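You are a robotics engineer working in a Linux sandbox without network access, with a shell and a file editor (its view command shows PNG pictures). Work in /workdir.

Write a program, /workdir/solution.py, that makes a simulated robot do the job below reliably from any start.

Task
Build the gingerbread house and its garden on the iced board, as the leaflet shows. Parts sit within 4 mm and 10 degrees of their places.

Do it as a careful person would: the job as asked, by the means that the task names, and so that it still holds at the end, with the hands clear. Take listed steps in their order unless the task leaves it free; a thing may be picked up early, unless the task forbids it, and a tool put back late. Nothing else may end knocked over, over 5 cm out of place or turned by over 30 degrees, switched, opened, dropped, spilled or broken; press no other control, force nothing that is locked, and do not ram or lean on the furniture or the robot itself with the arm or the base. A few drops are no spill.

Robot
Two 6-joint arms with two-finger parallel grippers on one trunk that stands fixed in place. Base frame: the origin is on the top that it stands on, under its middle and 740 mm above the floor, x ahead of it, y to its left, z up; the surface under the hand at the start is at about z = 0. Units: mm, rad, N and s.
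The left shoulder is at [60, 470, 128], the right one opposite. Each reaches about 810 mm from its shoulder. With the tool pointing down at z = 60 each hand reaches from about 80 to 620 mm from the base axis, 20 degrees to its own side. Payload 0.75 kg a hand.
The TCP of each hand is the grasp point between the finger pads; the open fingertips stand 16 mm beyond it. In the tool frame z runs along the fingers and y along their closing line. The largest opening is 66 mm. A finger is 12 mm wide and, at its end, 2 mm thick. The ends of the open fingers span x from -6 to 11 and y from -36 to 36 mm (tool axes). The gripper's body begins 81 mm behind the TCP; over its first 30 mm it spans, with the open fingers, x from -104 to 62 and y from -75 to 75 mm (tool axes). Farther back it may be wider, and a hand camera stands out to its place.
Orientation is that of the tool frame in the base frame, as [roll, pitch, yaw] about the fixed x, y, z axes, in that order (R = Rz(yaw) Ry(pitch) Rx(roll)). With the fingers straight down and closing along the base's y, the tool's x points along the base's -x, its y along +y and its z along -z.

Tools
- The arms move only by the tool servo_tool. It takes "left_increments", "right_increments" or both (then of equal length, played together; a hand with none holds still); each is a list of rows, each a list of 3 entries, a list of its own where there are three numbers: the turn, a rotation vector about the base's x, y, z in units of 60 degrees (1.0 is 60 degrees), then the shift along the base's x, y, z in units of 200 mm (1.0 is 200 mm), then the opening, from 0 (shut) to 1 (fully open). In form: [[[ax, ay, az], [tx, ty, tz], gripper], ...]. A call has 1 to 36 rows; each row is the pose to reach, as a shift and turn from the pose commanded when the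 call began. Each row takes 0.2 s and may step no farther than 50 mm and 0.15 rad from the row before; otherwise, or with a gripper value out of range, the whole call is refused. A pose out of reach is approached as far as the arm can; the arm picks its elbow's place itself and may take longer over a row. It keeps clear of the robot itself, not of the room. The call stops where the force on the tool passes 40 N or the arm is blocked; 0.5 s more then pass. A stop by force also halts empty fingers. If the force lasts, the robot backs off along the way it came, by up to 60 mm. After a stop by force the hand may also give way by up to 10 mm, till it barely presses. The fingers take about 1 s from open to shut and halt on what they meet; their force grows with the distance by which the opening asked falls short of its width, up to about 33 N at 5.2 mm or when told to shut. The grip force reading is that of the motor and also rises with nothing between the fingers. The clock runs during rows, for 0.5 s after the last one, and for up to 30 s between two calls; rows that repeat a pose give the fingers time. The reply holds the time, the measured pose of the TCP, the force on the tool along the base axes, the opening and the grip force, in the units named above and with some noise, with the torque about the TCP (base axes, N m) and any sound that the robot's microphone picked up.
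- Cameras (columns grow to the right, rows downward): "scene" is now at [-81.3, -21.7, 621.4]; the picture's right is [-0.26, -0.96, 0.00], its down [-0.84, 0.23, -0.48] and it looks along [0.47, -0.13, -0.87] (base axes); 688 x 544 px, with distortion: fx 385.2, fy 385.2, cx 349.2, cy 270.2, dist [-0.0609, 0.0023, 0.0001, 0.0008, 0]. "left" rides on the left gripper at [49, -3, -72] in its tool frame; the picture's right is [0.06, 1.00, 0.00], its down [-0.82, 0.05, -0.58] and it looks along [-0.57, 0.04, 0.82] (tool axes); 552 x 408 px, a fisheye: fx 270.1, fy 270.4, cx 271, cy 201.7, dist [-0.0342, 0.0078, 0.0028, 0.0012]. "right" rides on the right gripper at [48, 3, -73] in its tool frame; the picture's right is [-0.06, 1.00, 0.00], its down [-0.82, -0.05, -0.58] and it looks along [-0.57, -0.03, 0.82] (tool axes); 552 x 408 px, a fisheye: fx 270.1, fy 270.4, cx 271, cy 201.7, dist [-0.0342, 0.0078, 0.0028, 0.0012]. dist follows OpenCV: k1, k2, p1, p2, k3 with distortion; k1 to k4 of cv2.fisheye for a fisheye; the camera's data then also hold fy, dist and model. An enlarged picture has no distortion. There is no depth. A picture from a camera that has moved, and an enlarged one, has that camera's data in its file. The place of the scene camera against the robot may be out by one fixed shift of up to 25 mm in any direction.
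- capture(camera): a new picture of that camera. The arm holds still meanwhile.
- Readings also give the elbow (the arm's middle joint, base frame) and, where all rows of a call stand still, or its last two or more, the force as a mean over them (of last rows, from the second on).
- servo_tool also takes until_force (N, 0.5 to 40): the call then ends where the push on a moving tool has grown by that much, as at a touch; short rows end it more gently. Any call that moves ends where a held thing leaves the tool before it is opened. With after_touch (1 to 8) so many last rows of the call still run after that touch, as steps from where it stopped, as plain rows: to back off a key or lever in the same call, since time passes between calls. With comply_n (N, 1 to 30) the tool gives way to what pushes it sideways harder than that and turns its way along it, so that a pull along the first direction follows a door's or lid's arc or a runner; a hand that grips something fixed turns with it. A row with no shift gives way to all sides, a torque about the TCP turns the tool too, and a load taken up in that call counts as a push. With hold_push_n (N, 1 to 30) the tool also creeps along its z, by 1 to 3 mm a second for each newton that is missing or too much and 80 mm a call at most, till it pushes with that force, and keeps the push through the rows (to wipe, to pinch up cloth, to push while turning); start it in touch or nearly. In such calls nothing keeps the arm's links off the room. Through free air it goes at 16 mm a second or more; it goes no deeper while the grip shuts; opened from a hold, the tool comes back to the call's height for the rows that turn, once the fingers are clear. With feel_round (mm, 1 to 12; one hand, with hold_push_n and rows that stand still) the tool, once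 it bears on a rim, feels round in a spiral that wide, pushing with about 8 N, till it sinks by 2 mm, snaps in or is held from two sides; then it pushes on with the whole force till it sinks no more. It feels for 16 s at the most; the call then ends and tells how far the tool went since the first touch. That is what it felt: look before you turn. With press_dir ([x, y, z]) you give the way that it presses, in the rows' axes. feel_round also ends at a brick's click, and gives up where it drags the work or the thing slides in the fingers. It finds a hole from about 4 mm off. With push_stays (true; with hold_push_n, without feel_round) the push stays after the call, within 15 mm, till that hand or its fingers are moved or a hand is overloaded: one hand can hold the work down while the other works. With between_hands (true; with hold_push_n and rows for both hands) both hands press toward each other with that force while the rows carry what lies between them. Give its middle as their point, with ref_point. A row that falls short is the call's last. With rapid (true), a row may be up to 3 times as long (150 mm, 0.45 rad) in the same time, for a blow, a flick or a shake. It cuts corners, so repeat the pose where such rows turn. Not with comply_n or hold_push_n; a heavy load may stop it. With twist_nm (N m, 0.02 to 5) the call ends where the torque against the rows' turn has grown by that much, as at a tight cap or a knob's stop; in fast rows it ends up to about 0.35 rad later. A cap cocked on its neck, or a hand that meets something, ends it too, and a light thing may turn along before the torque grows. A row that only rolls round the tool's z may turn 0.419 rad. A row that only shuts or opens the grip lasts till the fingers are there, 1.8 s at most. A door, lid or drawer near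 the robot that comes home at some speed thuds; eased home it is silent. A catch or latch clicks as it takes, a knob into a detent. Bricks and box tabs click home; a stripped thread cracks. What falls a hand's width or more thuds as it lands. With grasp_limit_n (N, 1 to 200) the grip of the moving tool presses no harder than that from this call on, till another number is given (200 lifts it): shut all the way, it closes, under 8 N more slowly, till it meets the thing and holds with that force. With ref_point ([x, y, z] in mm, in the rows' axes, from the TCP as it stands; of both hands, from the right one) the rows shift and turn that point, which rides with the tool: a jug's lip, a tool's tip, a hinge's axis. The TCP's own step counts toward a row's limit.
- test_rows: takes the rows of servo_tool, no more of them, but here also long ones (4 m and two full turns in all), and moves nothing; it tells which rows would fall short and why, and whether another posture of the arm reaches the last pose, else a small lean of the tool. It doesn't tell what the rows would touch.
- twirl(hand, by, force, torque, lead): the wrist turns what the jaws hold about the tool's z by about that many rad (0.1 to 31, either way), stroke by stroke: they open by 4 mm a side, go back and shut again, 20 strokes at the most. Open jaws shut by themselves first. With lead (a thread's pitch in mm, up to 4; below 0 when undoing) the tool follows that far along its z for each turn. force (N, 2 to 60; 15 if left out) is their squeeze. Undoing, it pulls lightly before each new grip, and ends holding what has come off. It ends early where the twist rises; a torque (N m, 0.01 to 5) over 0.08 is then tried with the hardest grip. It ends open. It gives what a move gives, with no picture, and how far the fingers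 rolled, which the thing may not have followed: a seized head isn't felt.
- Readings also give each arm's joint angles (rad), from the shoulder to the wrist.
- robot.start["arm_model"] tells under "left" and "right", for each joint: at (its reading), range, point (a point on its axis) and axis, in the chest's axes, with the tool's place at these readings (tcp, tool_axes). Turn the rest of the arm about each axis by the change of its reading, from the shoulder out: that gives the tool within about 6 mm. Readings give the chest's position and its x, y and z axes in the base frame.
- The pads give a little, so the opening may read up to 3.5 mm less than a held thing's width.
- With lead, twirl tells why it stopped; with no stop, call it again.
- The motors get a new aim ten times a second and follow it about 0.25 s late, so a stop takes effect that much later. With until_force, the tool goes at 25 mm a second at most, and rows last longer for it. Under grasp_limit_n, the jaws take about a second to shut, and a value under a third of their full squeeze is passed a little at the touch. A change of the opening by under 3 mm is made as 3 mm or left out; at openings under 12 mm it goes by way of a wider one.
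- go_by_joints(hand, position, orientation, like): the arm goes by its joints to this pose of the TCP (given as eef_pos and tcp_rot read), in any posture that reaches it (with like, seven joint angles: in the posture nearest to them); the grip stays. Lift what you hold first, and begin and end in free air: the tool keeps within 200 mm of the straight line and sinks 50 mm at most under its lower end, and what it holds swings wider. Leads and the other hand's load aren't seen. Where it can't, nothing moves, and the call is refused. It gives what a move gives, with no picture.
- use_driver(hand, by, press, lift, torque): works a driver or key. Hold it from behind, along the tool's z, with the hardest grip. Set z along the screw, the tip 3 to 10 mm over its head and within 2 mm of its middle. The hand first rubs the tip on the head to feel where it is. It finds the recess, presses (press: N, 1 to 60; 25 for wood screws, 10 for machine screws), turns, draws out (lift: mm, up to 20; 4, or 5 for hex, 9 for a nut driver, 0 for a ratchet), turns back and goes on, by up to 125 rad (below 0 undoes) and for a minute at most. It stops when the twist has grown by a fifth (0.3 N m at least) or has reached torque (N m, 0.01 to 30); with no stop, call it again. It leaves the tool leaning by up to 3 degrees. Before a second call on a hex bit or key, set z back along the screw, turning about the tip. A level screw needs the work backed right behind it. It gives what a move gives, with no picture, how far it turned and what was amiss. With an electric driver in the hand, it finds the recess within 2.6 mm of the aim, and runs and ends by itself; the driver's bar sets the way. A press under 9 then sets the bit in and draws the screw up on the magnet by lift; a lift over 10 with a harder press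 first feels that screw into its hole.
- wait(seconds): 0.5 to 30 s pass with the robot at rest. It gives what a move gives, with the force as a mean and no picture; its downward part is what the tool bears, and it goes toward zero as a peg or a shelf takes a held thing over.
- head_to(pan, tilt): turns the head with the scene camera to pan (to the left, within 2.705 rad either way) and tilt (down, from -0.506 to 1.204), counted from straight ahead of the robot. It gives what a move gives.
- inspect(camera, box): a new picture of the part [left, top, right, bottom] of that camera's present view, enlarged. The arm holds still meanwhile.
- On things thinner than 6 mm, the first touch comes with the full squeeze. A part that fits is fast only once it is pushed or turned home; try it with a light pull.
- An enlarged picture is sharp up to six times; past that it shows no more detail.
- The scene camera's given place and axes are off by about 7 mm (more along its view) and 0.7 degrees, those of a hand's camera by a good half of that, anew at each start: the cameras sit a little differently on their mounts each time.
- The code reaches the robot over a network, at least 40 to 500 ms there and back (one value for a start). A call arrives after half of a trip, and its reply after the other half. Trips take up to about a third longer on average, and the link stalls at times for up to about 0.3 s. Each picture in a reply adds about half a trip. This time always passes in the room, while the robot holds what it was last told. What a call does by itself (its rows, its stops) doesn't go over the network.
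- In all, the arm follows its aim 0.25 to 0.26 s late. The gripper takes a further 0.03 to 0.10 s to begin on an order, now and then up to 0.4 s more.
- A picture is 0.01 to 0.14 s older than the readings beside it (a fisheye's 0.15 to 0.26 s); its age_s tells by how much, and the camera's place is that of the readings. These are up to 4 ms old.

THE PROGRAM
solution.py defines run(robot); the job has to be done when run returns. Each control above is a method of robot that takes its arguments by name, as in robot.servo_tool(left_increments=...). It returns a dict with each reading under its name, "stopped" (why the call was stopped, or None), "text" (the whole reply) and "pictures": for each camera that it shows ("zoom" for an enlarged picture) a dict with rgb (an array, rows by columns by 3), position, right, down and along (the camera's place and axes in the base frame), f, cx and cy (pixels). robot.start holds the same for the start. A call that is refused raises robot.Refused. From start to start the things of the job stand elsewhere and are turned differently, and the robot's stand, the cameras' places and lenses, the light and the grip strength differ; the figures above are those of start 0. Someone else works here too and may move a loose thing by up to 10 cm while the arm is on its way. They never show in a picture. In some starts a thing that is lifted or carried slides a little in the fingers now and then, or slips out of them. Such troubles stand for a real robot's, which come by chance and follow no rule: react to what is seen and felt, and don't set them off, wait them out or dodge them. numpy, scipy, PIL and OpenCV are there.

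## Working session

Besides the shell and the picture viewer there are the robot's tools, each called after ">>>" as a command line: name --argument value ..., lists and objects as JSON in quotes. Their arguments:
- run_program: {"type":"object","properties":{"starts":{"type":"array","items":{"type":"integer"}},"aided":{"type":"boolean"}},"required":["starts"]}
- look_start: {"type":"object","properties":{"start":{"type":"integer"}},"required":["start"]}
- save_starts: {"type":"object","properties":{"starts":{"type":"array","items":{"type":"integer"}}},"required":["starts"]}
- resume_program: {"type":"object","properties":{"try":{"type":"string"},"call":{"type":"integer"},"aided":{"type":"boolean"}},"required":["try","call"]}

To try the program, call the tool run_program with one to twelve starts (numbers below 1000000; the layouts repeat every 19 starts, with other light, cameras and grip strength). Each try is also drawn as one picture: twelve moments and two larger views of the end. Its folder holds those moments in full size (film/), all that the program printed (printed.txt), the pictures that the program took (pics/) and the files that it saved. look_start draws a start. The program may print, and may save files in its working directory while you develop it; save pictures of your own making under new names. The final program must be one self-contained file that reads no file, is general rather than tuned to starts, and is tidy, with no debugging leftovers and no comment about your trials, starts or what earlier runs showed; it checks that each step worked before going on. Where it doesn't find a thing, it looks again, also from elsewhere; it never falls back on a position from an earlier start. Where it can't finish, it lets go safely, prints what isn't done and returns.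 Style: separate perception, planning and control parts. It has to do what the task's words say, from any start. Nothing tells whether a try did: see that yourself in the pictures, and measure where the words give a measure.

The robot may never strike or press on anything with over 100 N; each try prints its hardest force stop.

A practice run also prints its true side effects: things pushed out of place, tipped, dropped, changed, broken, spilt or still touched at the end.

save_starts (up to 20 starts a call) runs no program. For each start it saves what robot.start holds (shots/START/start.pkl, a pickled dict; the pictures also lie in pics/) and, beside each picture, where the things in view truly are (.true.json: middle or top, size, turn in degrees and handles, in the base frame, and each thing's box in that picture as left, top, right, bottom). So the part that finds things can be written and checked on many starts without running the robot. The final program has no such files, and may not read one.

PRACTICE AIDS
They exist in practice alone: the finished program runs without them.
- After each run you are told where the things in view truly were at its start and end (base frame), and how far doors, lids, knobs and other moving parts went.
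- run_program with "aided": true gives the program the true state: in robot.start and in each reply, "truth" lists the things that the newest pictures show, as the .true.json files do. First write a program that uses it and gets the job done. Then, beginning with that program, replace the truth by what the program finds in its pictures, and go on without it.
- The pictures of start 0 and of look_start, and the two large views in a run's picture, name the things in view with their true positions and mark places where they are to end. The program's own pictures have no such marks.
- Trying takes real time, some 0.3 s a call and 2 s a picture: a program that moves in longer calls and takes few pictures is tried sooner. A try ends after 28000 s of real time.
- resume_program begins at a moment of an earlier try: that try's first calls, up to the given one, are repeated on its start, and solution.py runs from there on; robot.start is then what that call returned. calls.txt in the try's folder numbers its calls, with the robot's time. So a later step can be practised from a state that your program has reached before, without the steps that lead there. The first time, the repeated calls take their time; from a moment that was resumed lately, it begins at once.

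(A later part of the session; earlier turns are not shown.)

```bash
cd /workdir; wc -l src/*.py; cat build.sh; cat lg.sh; ls runs | tail -20; ls dev
```

```text
   134 src/00_head.py
   224 src/10_shapes.py
   140 src/20_kinematics.py
   319 src/30_vision.py
   313 src/35_search.py
   316 src/40_planning.py
    38 src/55_eye.py
   166 src/60_control.py
   307 src/70_job.py
  1957 total
#!/bin/bash
# usage: build.sh final | build.sh "dict(...)" [extra.py]
cd /workdir
if [ "$1" = final ]; then cat src/[0-9]*.py | grep -v '^ *LOG(' > solution.py
else (cat src/[0-9]*.py dev/devlog.py $2; echo "DEV = ${1:-dict()}") > solution.py; fi
python -c "import solution"
#!/bin/bash
# lg.sh run from to
awk -v a=${2:-0} -v b=${3:-99999} '{ if ($2 ~ /^c[0-9]+$/) c=substr($2,2)+0; if (c>=a && c<=b) print }' /workdir/runs/$1/log.txt | grep -v " calibrate \| learn \| align \|   seek " | sed -e 's/^ *[0-9]* c/c/' -e 's/  */ /g' -e 's/\[ /[/g' -e 's/ \]/]/g' | cut -c1-${4:-200}
012_start4
013_start0
013_start4
013_start7
014_start0
014_start1
014_start4
014_start7
015_start1
016_start4
017_start0
017_start1
017_start4
017_start7
018_start0
018_start1
018_start10
018_start4
018_start5
018_start7
an2.py
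an3.py
an4.py
armdata.pkl
armdata.py
armfit.py
armfit2.py
cal_board.py
cal_finger.py
cal_parts.py
calib.py
devlog.py
ed.py
fake.py
handeye.pkl
hyst.py
keepout.pkl
kin0.py
lib0.py
load.py
mv.py
mv2.py
mv3.py
mv4.py
mv5.py
mv6.py
parked.py
probe.py
probe2.py
probe3.py
probe4.py
rect.py
rp.py
survey.py
surveyfit.pkl
t1.py
t10.py
t11.py
t2.py
t20.py
t21.py
t22.py
t23.py
t3.py
t4.py
t5.py
t6.py
t7.py
t8.py
t9.py
world0.py
```

```bash
cd /workdir; cat src/00_head.py src/10_shapes.py src/20_kinematics.py
```

```text
"""Build the gingerbread house and its garden on the iced board.

The file has five parts: geometry and shapes, perception, planning, control, and the job itself.
Lengths are in mm and angles in rad. A pose is a 4 x 4 matrix, and a twist is a shift followed by a turn.
"""
import contextlib
import functools
import itertools
from collections import namedtuple

import cv2
import numpy as np
from scipy.linalg import block_diag
from scipy.spatial import ConvexHull
from scipy.spatial.transform import Rotation


# ======================================================================================================================
# Geometry
# ======================================================================================================================

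DEG = np.pi / 180
UP = np.array([0.0, 0.0, 1.0])


def shift(x=0.0, y=0.0, z=0.0):
    pose = np.eye(4)
    pose[:3, 3] = x, y, z
    return pose


def turn(x=0.0, y=0.0, z=0.0):
    """The pose of a rotation vector."""
    pose = np.eye(4)
    pose[:3, :3] = cv2.Rodrigues(np.array([x, y, z], float))[0]
    return pose


def from_twist(twist):
    return shift(*twist[:3]) @ turn(*twist[3:])


def to_twist(pose):
    return np.r_[pose[:3, 3], Rotation.from_matrix(pose[:3, :3]).as_rotvec()]


def inverse(pose):
    result = np.eye(4)
    result[:3, :3] = pose[:3, :3].T
    result[:3, 3] = -pose[:3, :3].T @ pose[:3, 3]
    return result


def between(start, end):
    """The twist, in the axes of start, that leads to end."""
    return to_twist(inverse(start) @ end)


def blend(start, end, share):
    return start @ from_twist(share * between(start, end))


def apply(pose, points):
    return np.asarray(points) @ pose[:3, :3].T + pose[:3, 3]


def unit(vectors):
    return vectors / np.maximum(np.linalg.norm(vectors, axis=-1, keepdims=True), 1e-9)


def yaw_of(pose):
    return np.arctan2(pose[1, 0], pose[0, 0])


def spread(shifts, turns):
    """The covariance of a twist from its standard deviations in mm and degrees."""
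    return np.diag(np.r_[np.broadcast_to(shifts, 3), np.broadcast_to(turns, 3) * DEG] ** 2)


def carry_twist(pose):
    """The matrix that re-expresses a twist of a frame as one of the frame at the given pose in it."""
    back = pose[:3, :3].T
    return np.block([[back, -back @ np.cross(np.eye(3), pose[:3, 3])], [np.zeros((3, 3)), back]])


class Shape:
    """A rigid thing as a union of coloured convex solids, each given by the points that span it."""

    def __init__(self, solids, trim=()):
        solids, self.bulk = [*solids, *trim], len(solids)
        self.points = np.concatenate([points for points, _ in solids])
        self.colours = np.array([colour for _, colour in solids])
        self.centres = np.array([points.mean(0) for points, _ in solids])
        self.radii = np.array([np.linalg.norm(points - points.mean(0), axis=1).max() for points, _ in solids])
        self.planes, edges, first = [], [], 0
        for index, (points, _) in enumerate(solids):
            hull = ConvexHull(points)
            self.planes.append(np.unique(hull.equations.round(4), axis=0))
            for face, corner in itertools.product(range(len(hull.simplices)), range(3)):
                other = hull.neighbors[face, corner]
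                if other > face and hull.equations[face, :3] @ hull.equations[other, :3] < 0.9999:
                    a, b = np.delete(hull.simplices[face], corner)
                    cuts = int(np.linalg.norm(points[a] - points[b]) / 8) + 1
                    edges += [(index, first + a, first + b, k / cuts, (k + 1) / cuts,
                               *hull.equations[face], *hull.equations[other]) for k in range(cuts)]
            first += len(points)
        edges = np.array(edges)
        self.edge_solid, self.edge_points = edges[:, 0].astype(int), edges[:, 1:3].astype(int)
        self.edge_span, self.edge_faces = edges[:, 3:5], edges[:, 5:].reshape(-1, 2, 4)
        self.low, self.high = self.points.min(0), self.points.max(0)
        self.centre, self.radius = (self.low + self.high) / 2, np.linalg.norm(self.high - self.low) / 2

    def along_edges(self, edges, shares):
        a, b = self.points[self.edge_points[edges, 0]], self.points[self.edge_points[edges, 1]]
        return a + (b - a) * shares[:, None]

    def cast(self, eye, rays, trim=True):
        """The distance along each unit ray to the first solid that it meets, and that solid's colour."""
        depths, colours = np.full(len(rays), np.inf), np.full(len(rays), -1)
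        offsets = self.centres - eye
        near = (offsets ** 2).sum(1)[:, None] - np.maximum(offsets @ rays.T, 0) ** 2 < self.radii[:, None] ** 2
        for index in np.flatnonzero(near.any(1)[:None if trim else self.bulk]):
            chosen, planes = np.flatnonzero(near[index]), self.planes[index]
            slopes = rays[chosen] @ planes[:, :3].T + 1e-12
            crossings = -(planes[:, :3] @ eye + planes[:, 3]) / slopes
            enter = np.where(slopes < 0, crossings, -np.inf).max(1)
            leave = np.where(slopes > 0, crossings, np.inf).min(1)
            hit = (enter < leave) & (enter > 0) & (enter < depths[chosen])
            depths[chosen[hit]], colours[chosen[hit]] = enter[hit], self.colours[index]
        return depths, colours

    def clearance(self, points):
        """How far each point lies outside the solids, the trim left out."""
        return np.min([(points @ planes[:, :3].T + planes[:, 3]).max(1) for planes in self.planes[:self.bulk]], axis=0)


# ======================================================================================================================
# Shapes of the things. Each stands on its origin, with x along its width, y to its back and z up.
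# ======================================================================================================================

WHITE, BLUE, BROWN, WOOD, RED, YELLOW, GREEN, BLACK, CRIMSON, MARBLE = range(10)
THICKNESS = 6.8
SIDES = (-1, 1)


def box(xs, ys, zs, colour):
    return np.array(list(itertools.product(xs, ys, zs)), float), colour


def rounded_box(xs, ys, zs, radius, colour):
    middle = np.mean([xs, ys, zs], axis=1)
    half = np.maximum(np.ptp([xs, ys, zs], axis=1) / 2 - radius, 0.01)
    corner = unit(np.array([[2, 0, 0], [0, 2, 0], [0, 0, 2], [1, 1, 0], [1, 0, 1], [0, 1, 1], [1, 1, 1]], float))
    signs = np.array(list(itertools.product(SIDES, repeat=3)))
    return (middle + signs[:, None] * (half + radius * corner)).reshape(-1, 3), colour


def turned(profile, colour):
    """A solid of revolution from (radius, z) pairs."""
    angles = np.arange(20) * np.pi / 10
    return np.array([(r * np.cos(a), r * np.sin(a), z) for r, z in profile for a in angles]), colour


def slab(outline, colour, ys):
    return np.array([(x, y, z) for x, z in outline for y in ys], float), colour


def mirror(outline):
    return [(-x, z) for x, z in outline]


def biscuit(middles=(), pairs=()):
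    """An upright biscuit from the right halves of convex outlines on its middle line and from paired outlines."""
    outlines = [half + mirror(half) for half in middles] + list(pairs) + [mirror(outline) for outline in pairs]
    return [slab(outline, BROWN, np.multiply(SIDES, THICKNESS / 2)) for outline in outlines]


def stroke(start, end, width):
    start, end = np.array(start, float), np.array(end, float)
    across = unit(end - start)[::-1] * (-width / 2, width / 2)
    return [start + across, end + across, end - across, start - across]


def icing(outlines, colour=WHITE):
    """Icing on both faces of an upright biscuit, mirrored where it lies beside the middle line."""
    outlines = [*outlines, *(mirror(outline) for outline in outlines if min(x for x, _ in outline) > -3)]
    return [slab(outline, colour, side * (THICKNESS / 2 + np.array([0, 0.55])))
            for outline in outlines for side in SIDES]


def square(x, z, size):
    return [(x + i * size / 2, z + j * size / 2) for i, j in itertools.product(SIDES, SIDES)]


def ring(x, y, z, radius, tube):
    angles, section = np.arange(17) * np.pi / 8, np.arange(8) * np.pi / 4
    radii = radius + tube * np.cos(section)
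    loops = [np.c_[x + radii * np.cos(a), y + radii * np.sin(a), z + tube * np.sin(section)] for a in angles]
    return [(np.r_[a, b], WHITE) for a, b in zip(loops, loops[1:])]


def board_layout():
    """The middles of the seats on the board."""
    return dict(top=13.3, house=50.0, wall=43.5, gable=43.5, tree=(101.0, 50.0), man=(-88.0, -42.0),
                fence=(88.0, -94.0), snowman=(88.0, -42.0), path=(26.0, -26.0, 33.0))


def board_solids():
    seats = board_layout()
    top, house, wall, gable = (seats[name] for name in ("top", "house", "wall", "gable"))
    width, beside = 6.3, 7.2

    def bead(x, y, length, lengthwise):
        half = np.array([length, width])[::1 if lengthwise else -1] / 2
        return rounded_box((x - half[0], x + half[0]), (y - half[1], y + half[1]), (top - 0.7, top + 8.7), 2.5, WHITE)

    def socket(x, y, length):
        return [solid for side in SIDES for solid in (bead(x, y + side * beside, length, True),
                                                      bead(x + side * (length / 2 + 2.9), y, 16.4, False))]

    beads = socket(*seats["man"], 38.5)
    rings = ring(*seats["snowman"], top + 2.2, 16.2, 2.5)
    for side in SIDES:
        beads += socket(side * seats["tree"][0], seats["tree"][1], 26.5)
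        beads += socket(side * seats["fence"][0], seats["fence"][1], 60.4)
        for end in SIDES:
            beads += [bead(side * 33.6, house + end * (gable + beside), 37.0, True),
                      bead(side * 25.6, house + end * (gable - beside), 21.0, True),
                      bead(side * 54.2, house + end * gable, 11.8, False),
                      bead(side * wall + end * beside, house, 59.9, False)]
        x, y, pitch = seats["path"]
        for row in range(3):
            rings += ring(side * x, y - row * pitch, top + 2.2, 12.7, 2.6)
    glaze = box(np.multiply(SIDES, 129.0), np.multiply(SIDES, 112.0), (top - 1, top), BLUE)
    return [rounded_box((-132, 132), (-115, 115), (0.7, top - 0.8), 1.4, CRIMSON), glaze, *beads], rings


def gable_solids(door):
    apex, foot, shoulder, eave, notch = (0, 103.8), (49.9, 0), (49.9, 34.4), (67.7, 43.8), (64.5, 49.4)
    hook = [eave, (73.8, 51.0), (69.3, 54.3), notch]
    lines = [stroke((0, 96.8), (57.6, 48.2), 1.5)]
    if not door:
        return (biscuit([[foot, shoulder], [shoulder, eave, notch, apex]], [hook]),
                icing(lines + [square(20.1, 32.1, 19.8)]))
    half, spring = 13.1, 38.6
    arch = [(np.cos(a), np.sin(a)) for a in np.arange(4) * np.pi / 6]
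    inner = [(half * c, spring + half * s) for c, s in arch]
    piping = [((half + 3.4) * c, spring + (half + 2.3) * s) for c, s in arch]
    slope = [(x, apex[1] + (notch[1] - apex[1]) * x / notch[0]) for x, _ in inner]
    pairs = [hook, [(half, 0), foot, shoulder, inner[0]], [inner[0], shoulder, eave, notch, slope[0]]]
    pairs += [inner[k:k + 2] + slope[k:k + 2] for k in range(3)]
    lines += [stroke(a, b, 1.8) for a, b in zip([(piping[0][0], 10.9)] + piping, piping)]
    return biscuit(pairs=pairs), icing(lines + [square(0, 72.5, 17.6)])


def wall_solids():
    half = 38.3
    return biscuit([[(half, 0), (half, 59.6)]]), icing([square(17.0, 30.3, 19.6)])


def tree_solids():
    trunk, low, middle, high = 12.0, 14.3, 34.3, 54.4
    tiers = [[(trunk, 0), (trunk, low)], [(24.6, low), (10.7, middle)], [(19.7, middle), (8.8, high)],
             [(13.7, high), (0, 79.6)]]
    garlands = [((0, 18.1), (18.0, 21.1)), ((0, 26.2), (10.9, 29.1)), ((0, 38.2), (13.9, 41.1)),
                ((0, 46.2), (7.9, 49.1)), ((0, 58.2), (8.9, 61.1))]
    return biscuit(tiers), icing([stroke(a, b, 1.3) for a, b in garlands], GREEN)


def man_solids():
    waist, chest, arm, reach, head = (11.0, 27.5), 47.7, 41.0, 19.0, 57.0
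    quarter = [(np.cos(a), np.sin(a)) for a in np.arange(-3, 4) * np.pi / 6]
    middles = [[(0, 17.0), waist, (waist[0], chest)], [(reach + 5.5 * c, arm + 5.2 * s) for c, s in quarter],
               [(11.5 * c, head + 11.6 * s) for c, s in quarter]]
    leg = [(3.1, 0), (17.9, 0), waist, (0, 18.3)]
    return biscuit(middles, [leg]), icing([stroke((19.1, arm - 3.9), (19.0, arm + 4.0), 1.9)])


def fence_solids():
    half, rail, shoulder, top, pitch, width = 28.9, 18.9, 31.6, 36.9, 16.0, 4.9
    xs = (pitch / 2, pitch * 3 / 2)
    pickets = [[(x - width, rail), (x + width, rail), (x + width, shoulder), (x, top), (x - width, shoulder)]
               for x in xs]
    lines = [stroke((x, 11.9), (x, 31.9), 1.9) for x in xs] + [stroke((0, 16.0), (27.0, 16.0), 1.6)]
    return biscuit([[(half, 0), (half, rail)]], pickets), icing(lines)


def roof_solids():
    thick = 5.4
    knob = turned([(8.9, thick), (9.0, 15.6), (8.6, 17.1), (5.0, 20.0)], RED)
    lattice, pitch, across, along = [], 22.0, 31.0, 55.1
    for side, row in itertools.product(SIDES, range(-3, 4)):
        xs = max(-across, -along - row * pitch), min(across, along - row * pitch)
        line = stroke(*[(side * x, x + row * pitch) for x in xs], 1.7)
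        lattice.append((np.array([(x, y, thick + z) for x, y in line for z in (0, 0.8)]), WHITE))
    return [box(np.multiply(SIDES, 40.9), np.multiply(SIDES, 58.9), (0, thick), BROWN), knob], lattice


def chimney_solids():
    half, deep, notch, top = 15.7, 10.9, 11.3, 34.5
    leg = [(half, 0), (half, top), (0, top), (0, notch)]
    cap = rounded_box(np.multiply(SIDES, 16.8), np.multiply(SIDES, 11.9), (top, 40.0), 2, WHITE)
    return [slab(leg, BROWN, (-deep, deep)), slab(mirror(leg), BROWN, (-deep, deep)), cap], []


def snowman_solids():
    neck, brim = 21.0, 36.0
    return [turned([(10.0, 0), (12.5, 3.1), (12.5, 15.4), (9.0, neck)], WHITE),
            turned([(10.2, neck), (10.4, 24.1)], RED), turned([(9.1, neck), (10.5, brim)], WHITE),
            turned([(10.4, brim), (10.5, 38.4)], BLACK), turned([(6.2, brim), (6.5, 47.2)], BLACK)], []


def gumdrop_solids(colour):
    return [turned([(8.9, 0), (8.6, 9.4), (7.9, 11.7), (6.5, 14.9), (3.0, 16.6)], colour)], []


def rack_layout():
    """The height of a rack's grooves, and their spacing."""
    return 9.2, 42.0


def rack_solids(grooves):
    floor, pitch = rack_layout()
    xs = np.multiply(SIDES, 54.7 if grooves == 4 else 33.8)
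    ys = (np.arange(grooves) - (grooves - 1) / 2) * pitch
    base = box(xs, (ys[0] - 13.7, ys[-1] + 13.3), (0, floor), WOOD)
    return [base] + [box(xs, (y + side * 4.9, y + side * 12.1), (floor, 19.0), WOOD) for y in ys for side in SIDES], []


def finger_solids(side):
    """A finger in the tool's axes, with its pad on the plane y = 0."""
    sections = [(16, -1.8, 8.1, 0, 1.7), (-45, -24.1, 20.1, 6.1, 28.6)]
    return [(np.array([(x, side * y, z) for z, *sizes in sections for x in sizes[:2] for y in sizes[2:]]), BLACK)], []


def hand_boxes():
    """The gripper behind its fingers, in the tool's axes: rail, wrist, and the two cameras."""
    return [((-30, 30), (-75, 75), (-105, -81)), ((-36, 36), (-38, 38), (-235, -105)),
            ((-104, -30), (-22, 22), (-135, -81)), ((30, 62), (-20, 20), (-100, -66))]


def hand_solids():
    knuckles = (-30, 30), (-42, 42), (-81, -45)
    return [box(*sizes, BLACK) for sizes in [knuckles, *hand_boxes()]], []


def column_solids(radius, height):
    return [turned([(radius, 0), (radius, height)], BLACK)], []


SHAPES = {name: Shape(*solids) for name, solids in {
    "board": board_solids(), "house rack": rack_solids(4), "garden rack": rack_solids(5),
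    "window gable": gable_solids(False), "door gable": gable_solids(True), "wall": wall_solids(),
    "tree": tree_solids(), "man": man_solids(), "fence": fence_solids(), "roof": roof_solids(),
    "chimney": chimney_solids(), "snowman": snowman_solids(), "red gumdrop": gumdrop_solids(RED),
    "yellow gumdrop": gumdrop_solids(YELLOW), "green gumdrop": gumdrop_solids(GREEN),
    "finger -1": finger_solids(-1), "finger 1": finger_solids(1), "hand": hand_solids(),
    "pedestal": column_solids(115, 175), "mast": column_solids(45, 600)}.items()}


# ======================================================================================================================
# The arm's kinematics. Joints: waist, shoulder, elbow, forearm roll, wrist pitch, wrist roll.
# ======================================================================================================================

UPPER_ARM, FOREARM, TOOL = np.array([59.55, 0.0, 300.0]), 300.0, 199.85
JOINT_LOW = np.array([-1.33, -1.7, 0.50, -2.9, 0.25, -2.95])
JOINT_HIGH = np.array([1.13, 1.15, 3.0, 2.9, 2.1, 2.95])
TOOL_DOWN = turn(y=np.pi)


def about(axis, angles):
    """Rotation matrices about y (axis 1) or z (axis 2)."""
    i, j = (axis + 1) % 3, (axis + 2) % 3
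    matrices = np.zeros((*np.shape(angles), 3, 3))
    matrices[..., axis, axis] = 1
    matrices[..., i, i] = matrices[..., j, j] = np.cos(angles)
    matrices[..., j, i] = np.sin(angles)
    matrices[..., i, j] = -np.sin(angles)
    return matrices


class Linkage:
    """The nominal arm. Its methods take one set of joint angles or one pose, or an array of them."""

    def __init__(self, shoulder):
        self.shoulder, self.low, self.high = np.array(shoulder, float), JOINT_LOW.copy(), JOINT_HIGH.copy()
        if self.shoulder[1] < 0:
            self.low[0], self.high[0] = -JOINT_HIGH[0], -JOINT_LOW[0]

    def room(self, joints):
        """How far the joint that is nearest to a limit is from it; below zero the pose is out of reach."""
        return np.minimum(joints - self.low, self.high - joints).min(-1)

    def links(self, joints):
        """The joints' axes, the elbow, the wrist and the tool's pose."""
        waist = about(2, joints[..., 0])
        upper = waist @ about(1, joints[..., 1])
        fore = upper @ about(1, joints[..., 2])
        rolled = fore @ about(2, joints[..., 3])
        tool = np.zeros((*joints.shape[:-1], 4, 4))
        tool[..., :3, :3] = rolled @ about(1, joints[..., 4]) @ about(2, joints[..., 5])
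        elbow = self.shoulder + upper @ UPPER_ARM
        wrist = elbow + FOREARM * fore[..., 2]
        tool[..., :3, 3], tool[..., 3, 3] = wrist + TOOL * tool[..., :3, 2], 1
        axes = np.stack([waist[..., 2], upper[..., 1], fore[..., 1], fore[..., 2], rolled[..., 1], tool[..., :3, 2]], -2)
        return axes, elbow, wrist, tool

    def tool(self, joints):
        return self.links(joints)[3]

    def jacobian(self, joints):
        """The tool's twist, in its own axes, for each joint's turn."""
        axes, elbow, wrist, tool = self.links(joints)
        levers = tool[:3, 3] - np.array([self.shoulder, self.shoulder, elbow, wrist, wrist, wrist])
        return np.c_[np.cross(axes, levers) @ tool[:3, :3], axes @ tool[:3, :3]].T

    def loads(self, joints):
        """The weight that each joint bears, as a share of the most that it can come to."""
        axes, elbow, wrist, tool = self.links(joints)
        hand = 0.85 * (70 * tool[..., :3, 2] - 8 * tool[..., :3, 0])
        fore = hand + 1.275 * (wrist - elbow)
        whole = fore + 2.23 * (elbow - self.shoulder)
        moments = np.stack([whole, whole, fore, hand, hand, hand], -2)
        return (moments[..., 0] * axes[..., 1] - moments[..., 1] * axes[..., 0]) / [1, 1100, 440, 60, 60, 60]

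    def joints(self, tool):
        """The joint angles for a tool pose, with the elbow up and the wrist pitched forward."""
        reach = tool[..., :3, 3] - TOOL * tool[..., :3, 2] - self.shoulder
        upper, lean = np.linalg.norm(UPPER_ARM), np.arctan2(UPPER_ARM[0], UPPER_ARM[2])
        bend = np.arccos(np.clip(((reach ** 2).sum(-1) - upper ** 2 - FOREARM ** 2) / (2 * upper * FOREARM), -1, 1))
        waist = np.arctan2(reach[..., 1], reach[..., 0])
        shoulder = (np.arctan2(np.hypot(reach[..., 0], reach[..., 1]), reach[..., 2]) - lean
                    - np.arctan2(FOREARM * np.sin(bend), upper + FOREARM * np.cos(bend)))
        rest = about(1, -shoulder - bend - lean) @ about(2, -waist) @ tool[..., :3, :3]
        return np.stack([waist, shoulder, bend + lean, np.arctan2(rest[..., 1, 2], rest[..., 0, 2]),
                         np.arccos(np.clip(rest[..., 2, 2], -1, 1)), np.arctan2(rest[..., 2, 1], -rest[..., 2, 0])], -1)

    def raised(self, joints, heights):
        """The joint angles with the tool higher by each height, drawn in or tilted where the joints' limits ask it."""
        tool, farthest = self.tool(joints), 590.0
        reach = tool[:3, 3] - TOOL * tool[:3, 2] - self.shoulder
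        outward = np.hypot(*reach[:2])
        possible = np.sqrt(np.maximum(max(farthest, np.linalg.norm(reach)) ** 2 - (reach[2] + heights) ** 2, 0))
        steps = np.c_[np.outer(np.minimum(possible / outward - 1, 0), reach[:2]), heights]
        raised = self.joints(np.array([shift(*step) for step in steps]) @ tool)
        raised[:, 5] = np.unwrap(raised[:, 5])
        return np.clip(raised, np.minimum(self.low + 0.02, joints), np.maximum(self.high - 0.02, joints))


class ArmModel:
    """Where the tool truly is at given readings: the nominal arm, with errors that are learnt from pictures.

    The errors are the joints' offsets, their sag under load, and a twist of the arm's foot about the shoulder.
    """

    DOUBTS = np.r_[[2.5 * DEG] * 6, [0.4 * DEG] * 5, 1.2 * DEG, 30, 30, 2, 0.6 * DEG, 0.6 * DEG, 3 * DEG]
    SIGHTING_NOISE = spread(0.3, 0.12)

    def __init__(self, shoulder):
        self.linkage, self.sightings = Linkage(shoulder), []
        self.errors, self.covariance = np.zeros(18), np.diag(self.DOUBTS ** 2)

    @property
    def foot(self):
        return shift(*self.linkage.shoulder) @ from_twist(self.errors[12:]) @ shift(*-self.linkage.shoulder)

    def bend(self, joints):
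        return self.errors[:6] + self.errors[6:12] * self.linkage.loads(joints)

    def tool(self, joints):
        return self.foot @ self.linkage.tool(joints + self.bend(joints))

    def joints(self, tool):
        bent = self.linkage.joints(inverse(self.foot) @ tool)
        return bent - self.bend(bent)

    def slopes(self, joints):
        jacobian = self.linkage.jacobian(joints + self.bend(joints))
        reach = shift(*-self.linkage.shoulder) @ self.linkage.tool(joints)
        return np.c_[jacobian, jacobian * self.linkage.loads(joints), carry_twist(reach)]

    def doubt(self, joints):
        slopes = self.slopes(joints)
        return slopes @ self.covariance @ slopes.T + self.SIGHTING_NOISE

    def learn(self, joints, tool, doubt):
        """Take in that the tool was seen at this pose. Gives the sighting's misfit in standard deviations."""
        self.sightings.append((joints, tool, np.linalg.inv(doubt + self.SIGHTING_NOISE)))
        for _ in range(4):
            weight = np.diag(self.DOUBTS ** -2)
            pull = -weight @ self.errors
            for joints, tool, sureness in self.sightings:
                slopes, error = self.slopes(joints), between(self.tool(joints), tool)
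                weight = weight + slopes.T @ sureness @ slopes
                pull = pull + slopes.T @ sureness @ error
            self.covariance = np.linalg.inv(weight)
            self.errors = self.errors + self.covariance @ pull
        return np.sqrt(error @ sureness @ error / 6)
```

```bash
cd /workdir; cat src/30_vision.py
```

```text
# ======================================================================================================================
# Perception: fitting the shapes to the edges in pictures
# ======================================================================================================================

# The look of each colour: log(red / green), log(blue / green) and darkness.
LOOKS = np.array([[0, 0, 0], [-0.16, 0.10, 0], [0.50, -0.56, 0], [0.20, -0.33, 0], [1.12, 0.09, 0],
                  [0.17, -1.44, 0], [-0.78, -0.55, 0], [0, 0.03, 0.6], [0.75, 0.13, 0], [0, 0, 0]], np.float32)
LOOK_SLACK = np.array([0.2, 0.13, 0.27, 0.2, 0.45, 0.5, 0.42, 0.25, 0.42, 0.2], np.float32)


class Frame:
    """A pose relative to a parent frame, with the covariance of its error and the shape that rides on it."""

    def __init__(self, pose, doubt=None, shape=None, parent=None):
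        self.pose, self.doubt, self.shape, self.parent = pose, doubt, shape, parent

    @property
    def world(self):
        return self.pose if self.parent is None else self.parent.world @ self.pose

    def rides_on(self, frame):
        return self is frame or (self.parent is not None and self.parent.rides_on(frame))

    def attach(self, parent):
        self.pose, self.parent = self.world if parent is None else inverse(parent.world) @ self.world, parent


def chroma(rgb):
    logs = np.log(rgb.astype(np.float32) + 6)
    return logs[..., ::2] - logs[..., 1:2]


def colour_cast(rgb):
    """The chroma of the pale, nearly grey things that fill most of a wide picture."""
    tints = chroma(rgb)
    return np.median(tints[(rgb.max(2) > 90) & (np.abs(tints).max(2) < 0.3)], axis=0)


class View:
    """An undistorted picture and the frame of the camera that took it. The camera doesn't see its own mount."""

    def __init__(self, picture, camera, cast, mount=None):
        self.camera, self.mount = camera, mount
        self.f, self.middle = picture["f"], np.array([picture["cx"], picture["cy"]])
        self.rgb = picture["rgb"].astype(np.float32)
        self.size = np.array(self.rgb.shape[1::-1])
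        smooth = cv2.GaussianBlur(self.rgb, (0, 0), 0.7)
        tints, value = chroma(smooth) - cast, smooth.max(2)
        pale = np.clip(1.8 - np.linalg.norm(tints, axis=2) / 0.25, 0, 1)
        dark = np.clip((0.52 - value / max(np.percentile(value, 92), 130)) / 0.2, 0, 1) * pale
        self.looks = np.dstack([tints, dark * LOOKS[BLACK, 2], np.log(value + 6)]).astype(np.float32)

    def project(self, points):
        """The pixels and depths of points of the world."""
        local = apply(inverse(self.camera.world), points)
        return self.middle + self.f * local[..., :2] / np.maximum(local[..., 2:], 1), local[..., 2]

    def rays(self, pixels):
        flat = (np.asarray(pixels, float) - self.middle) / self.f
        return unit(np.concatenate([flat, np.ones_like(flat[..., :1])], -1)) @ self.camera.world[:3, :3].T

    def on_level(self, pixels, height):
        eye, rays = self.camera.world[:3, 3], self.rays(pixels)
        return eye + rays * (height - eye[2]) / np.minimum(rays[..., 2:], -1e-3)

    def holds(self, pixels, margin=4):
        return ((pixels > margin) & (pixels < self.size - 1 - margin)).all(-1)

    def is_dark(self, pixels):
        columns, rows = np.clip(pixels.round(), 0, self.size - 1).astype(int).T
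        return self.looks[rows, columns, 2] > 0.4 * LOOKS[BLACK, 2]

    def likeness(self, colour):
        return likeness(self.looks, colour)


def likeness(looks, colours):
    return np.exp(-(((looks[..., :3] - LOOKS[colours]) ** 2).sum(-1) / LOOK_SLACK[colours] ** 2) ** 2 / 2)


def pick_up(image, pixels):
    """The image's values at pixels given as rows by columns by 2."""
    return cv2.remap(image, pixels.astype(np.float32), None, cv2.INTER_LINEAR, borderMode=cv2.BORDER_REPLICATE)


Outline = namedtuple("Outline", "view body edges shares points normals inside outside")


def first_hits(view, pixels, bodies):
    """The depth and colour of what the model shows at these pixels."""
    eye, rays = view.camera.world[:3, 3], view.rays(pixels)
    depths, colours = np.full(len(rays), np.inf), np.full(len(rays), MARBLE)
    for body in bodies:
        back = inverse(body.world)
        own_eye, own_rays = apply(back, eye), rays @ back[:3, :3].T
        offset = body.shape.centre - own_eye
        near = np.flatnonzero(offset @ offset - np.maximum(own_rays @ offset, 0) ** 2 < body.shape.radius ** 2)
        if len(near) and body is not view.mount:
            depth, colour = body.shape.cast(own_eye, own_rays[near])
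            closer = depth < depths[near]
            depths[near[closer]], colours[near[closer]] = depth[closer], colour[closer]
    return depths, colours


def silhouette(view, body, spacing):
    """Evenly spaced points on the silhouettes of a body's solids, with their outward normals in the picture."""
    shape, pose, camera = body.shape, body.world, view.camera.world
    eye = apply(inverse(pose), camera[:3, 3])
    facing = shape.edge_faces @ np.r_[eye, 1]
    edges = np.flatnonzero(facing[:, 0] * facing[:, 1] < 0)
    ends = np.stack([shape.along_edges(edges, shape.edge_span[edges, k]) for k in (0, 1)], 1)
    pixels, depths = view.project(apply(pose, ends))
    lengths = np.linalg.norm(pixels[:, 0] - pixels[:, 1], axis=1) * ((depths > 15).all(1) & view.holds(pixels).any(1))
    totals = np.cumsum(lengths)
    marks = np.arange(spacing / 2, lengths.sum(), spacing)
    chosen = np.minimum(np.searchsorted(totals, marks), len(edges) - 1)
    edges, ends, part = edges[chosen], ends[chosen], (totals[chosen] - marks) / lengths[chosen]
    shares = shape.edge_span[edges, 0] * part + shape.edge_span[edges, 1] * (1 - part)
    planes = np.cross(ends[:, 0] - eye, ends[:, 1] - eye)
    planes *= np.sign(((eye - shape.centres[shape.edge_solid[edges]]) * planes).sum(1))[:, None]
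    normals = unit(planes @ (camera[:3, :3].T @ pose[:3, :3])[:2].T)
    return Outline(view, body, edges, shares, shape.along_edges(edges, shares), normals,
                   shape.colours[shape.edge_solid[edges]], np.full(len(edges), MARBLE))


def narrow(outline, chosen):
    return Outline(outline.view, outline.body, *(values[chosen] for values in outline[2:]))


def outlines(view, targets, bodies, most=260):
    """For each target, the points of its outline that should show as a change of colour in the view."""
    found = []
    for body in targets:
        outline = silhouette(view, body, 4.0)
        if len(outline.edges) > 4 * most:
            outline = silhouette(view, body, len(outline.edges) / most)
        points = apply(body.world, outline.points)
        pixels = view.project(points)[0]
        ranges = np.linalg.norm(points - view.camera.world[:3, 3], axis=1)
        probes = pixels + np.array([-1.0, 1.0, 2.5, -2.5])[:, None, None] * outline.normals
        depths, colours = (values.reshape(4, -1) for values in first_hits(view, probes.reshape(-1, 2), bodies))
        covered = view.is_dark(pixels - 4 * outline.normals) & view.is_dark(pixels + 4 * outline.normals)
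        slack = 2 + 12 * ranges / view.f
        shows = (view.holds(pixels) & (colours[0] == outline.inside) & (colours[1] != outline.inside)
                 & (colours[1] == colours[2]) & (colours[0] == colours[3]) & (depths[1] > ranges - slack)
                 & (colours[1] != BLACK) & ~covered)
        found.append(narrow(outline._replace(outside=colours[1]), shows))
    return found


def edge_scores(outline, inner, outer):
    """How well the looks on the two sides of candidate places match the outline's colours, from 0 to 1."""
    inside, outside = outline.inside[:, None], outline.outside[:, None]
    contrast = LOOKS[inside] - LOOKS[outside]
    change = inner - outer
    step = np.where(contrast.any(-1), (change[..., :3] * contrast).sum(-1) / ((contrast ** 2).sum(-1) + 1e-9),
                    change[..., 3] / 0.3).clip(0, 1.2)
    return step * likeness(inner, inside) * np.maximum(likeness(outer, outside), 0.6)


def find_edges(outline, reach):
    """Search along each normal. Gives the pixels of the edges and how sure each is."""
    view, count = outline.view, len(outline.edges)
    pixels = view.project(apply(outline.body.world, outline.points))[0]
    steps, lines = np.arange(-reach, reach + 1), np.arange(-reach - 5, reach + 6)[:, None] * outline.normals[:, None]
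    looks = pick_up(view.looks, pixels[:, None] + lines)
    near, far = (looks[:, 3:-7], looks[:, 7:-3]), (looks[:, :-10], looks[:, 10:])
    sharpness = np.linalg.norm(near[0] - near[1], axis=2) / (np.linalg.norm(far[0] - far[1], axis=2) + 0.01)
    scores = np.maximum(edge_scores(outline, *near), 0.8 * edge_scores(outline, *far) * sharpness.clip(0, 1))
    best = (scores * (1 - 0.35 * (steps / reach) ** 2)).argmax(1)
    sureness, offsets = scores[np.arange(count), best], steps[best].astype(float)
    faint = np.isin(outline.inside, (WHITE, BLUE)) & np.isin(outline.outside, (WHITE, BLUE))
    for _ in range(2):
        across = offsets[:, None] + np.linspace(-2, 2, 9)
        rgb = pick_up(view.rgb, pixels[:, None] + across[..., None] * outline.normals[:, None])
        rgb[faint] *= 100 / (rgb[faint].mean(-1, keepdims=True) + 1)
        change = rgb[:, :1] - rgb[:, -1:]
        share = np.clip(((rgb - rgb[:, -1:]) * change).sum(-1) / ((change ** 2).sum(-1) + 1), 0, 1)
        offsets += (share.sum(1) - 0.5) / 2 - 2
    found = pixels + offsets[:, None] * outline.normals
    return found, np.where((sureness > 0.25) & view.holds(found), np.minimum(sureness / 0.6, 1), 0)


def magnification(outline):
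    """The pixels per mm at an outline's points."""
    return outline.view.f / outline.view.project(apply(outline.body.world, outline.points))[1]


def misfit(outline, found, free):
    """The distances in pixels from the outline to the found edges, and their slopes by the free frames' twists."""
    view = outline.view
    points = apply(outline.body.world, outline.points)
    pixels, depths = view.project(points)
    pull = np.c_[view.f * outline.normals, -((pixels - view.middle) * outline.normals).sum(1)] / depths[:, None]
    pull = pull @ view.camera.world[:3, :3].T
    slopes = np.zeros((len(points), 6 * len(free)))
    for index, frame in enumerate(free):
        sign = outline.body.rides_on(frame) - view.camera.rides_on(frame)
        if sign:
            pose = frame.world
            slopes[:, 6 * index:6 * index + 6] = sign * np.c_[pull @ pose[:3, :3],
                                                              np.cross(points - pose[:3, 3], pull) @ pose[:3, :3]]
    return ((found - pixels) * outline.normals).sum(1), slopes


class Fit:
    """Moves the free frames so that the targets' outlines meet the edges in the views.

    sights pairs each view with its targets, and bodies lists all that can hide them or lie behind them.
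    The frames' poses and doubts at the outset are the prior. Each outline may seem a little swollen or shrunk.
    """

    EDGE_NOISE = 1.5

    def __init__(self, free, sights, bodies):
        self.free, self.sights, self.bodies = free, sights, bodies
        self.priors = [(frame.pose, frame.doubt) for frame in free]
        self.weight, self.matches, self.swellings = None, [], {}

    def outlines(self):
        found = [outline for view, targets in self.sights for outline in outlines(view, targets, self.bodies)]
        return [outline for outline in found if len(outline.edges)]

    def departure(self):
        return np.concatenate([between(pose, frame.pose) for frame, (pose, _) in zip(self.free, self.priors)])

    def step(self, scale):
        self.weight = np.linalg.inv(block_diag(*(frame.doubt for frame in self.free)))
        pull, means = -self.weight @ self.departure(), {}
        for outline, found, sureness in self.matches:
            errors, slopes = misfit(outline, found, self.free)
            weights = sureness / (1 + ((errors - self.swellings.get(outline[:2], 0)) / scale) ** 2) ** 2
            weights /= max(self.EDGE_NOISE, scale) ** 2
            shares = weights / (weights.sum() + max(0.8, 0.3 * magnification(outline).mean()) ** -2)
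            means[outline[:2]] = shares @ errors, shares @ slopes
            weighted = (slopes - shares @ slopes) * weights[:, None]
            self.weight += weighted.T @ slopes
            pull += weighted.T @ errors
        twists = np.linalg.solve(self.weight, pull)
        self.swellings = {key: error - slopes @ twists for key, (error, slopes) in means.items()}
        for frame, twist in zip(self.free, twists.reshape(-1, 6)):
            frame.pose = frame.pose @ from_twist(twist)

    def scan(self, pivot, spans):
        """Move the first free frame to the best match on a grid of twists of the pivot, within three given spans."""
        frame, axes = self.free[0], np.flatnonzero(spans)
        shares = np.stack(np.meshgrid(*(np.linspace(-1, 1, count) for count in (19, 19, 11)), indexing="ij"), -1)
        twists = shares @ (np.eye(6) * spans * np.repeat([1, DEG], 3))[axes]
        turns = Rotation.from_rotvec(twists[..., 3:].reshape(-1, 3)).as_matrix().reshape(*shares.shape, 3)
        totals = np.zeros(shares.shape[:3])
        for outline in self.outlines():
            stride = len(outline.edges) // 130 + 1
            outline, view = narrow(outline, slice(None, None, stride)), outline.view
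            points = apply(inverse(pivot) @ outline.body.world, outline.points) @ turns.swapaxes(-1, -2)
            pixels = view.project(apply(pivot, points + twists[..., None, :3]))[0]
            gap = max(np.abs((np.diff(pixels, axis=axis) * outline.normals).sum(-1)).mean() for axis in range(3))
            pixels, across = pixels.reshape(totals.size, -1, 2).swapaxes(0, 1), max(gap, 2) * outline.normals[:, None]
            scores = edge_scores(outline, pick_up(view.looks, pixels - across), pick_up(view.looks, pixels + across))
            totals += stride * scores.sum(0).reshape(totals.shape)
        best = twists.reshape(-1, 6)[(totals * (1 - 0.05 * (shares ** 2).sum(-1))).argmax()]
        motion = pivot @ from_twist(best) @ inverse(pivot)
        motion = inverse(motion) if self.sights[0][0].camera.rides_on(frame) else motion
        frame.pose = frame.pose @ inverse(frame.world) @ motion @ frame.world
        carry = carry_twist(inverse(pivot) @ frame.world)
        frame.doubt = frame.doubt + carry @ spread(spans[:3], spans[3:]) @ carry.T / 4
        return self

    def seek(self, pivot, spans, leans=(0,)):
        """Fit from where the frames are, and from scans that begin at these turns about the pivot's y.

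        The result of a scan has to be clearly better than the first.
        """
        results, frame = [], self.free[0]
        for lean in (None, *leans):
            self.undo()
            if lean is not None:
                frame.pose = frame.pose @ inverse(frame.world) @ pivot @ turn(y=lean * DEG) @ inverse(pivot) @ frame.world
                self.scan(pivot, spans)
            self.refine()
            met = sum(self.support(target, view)[0] for view, targets in self.sights for target in targets)
            poses = [frame.pose for frame in self.free]
            results.append((met if lean is None else 0.96 * met - 6, poses, self.weight, self.matches, self.swellings))
        LOG("    seek", [round(result[0]) for result in results])
        _, poses, self.weight, self.matches, self.swellings = max(results, key=lambda result: result[0])
        for frame, pose in zip(self.free, poses):
            frame.pose = pose
        return self

    def refine(self, reaches=(12, 8, 5, 3)):
        for reach in reaches:
            found = self.outlines()
            for _ in range(2):
                self.matches = [(outline, *find_edges(outline, reach)) for outline in found]
                for scale in (reach, reach / 2):
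                    self.step(scale)
        return self

    def support(self, body, view=None):
        """How many of a body's outline points met an edge, and how many were looked for."""
        met = sought = 0
        for outline, found, sureness in self.matches:
            if outline.body is body and view in (None, outline.view):
                slack = np.maximum(1.5, 0.5 * magnification(outline))
                errors = misfit(outline, found, [])[0] - np.clip(self.swellings.get(outline[:2], 0), -slack, slack)
                met += int(((np.abs(errors) < slack) & (sureness > 0)).sum())
                sought += len(found)
        return met, sought

    def accept(self):
        covariance = np.linalg.inv(self.weight)
        for index, frame in enumerate(self.free):
            frame.doubt = covariance[6 * index:6 * index + 6, 6 * index:6 * index + 6]

    def undo(self):
        self.swellings = {}
        for frame, (pose, doubt) in zip(self.free, self.priors):
            frame.pose, frame.doubt = pose, doubt
```

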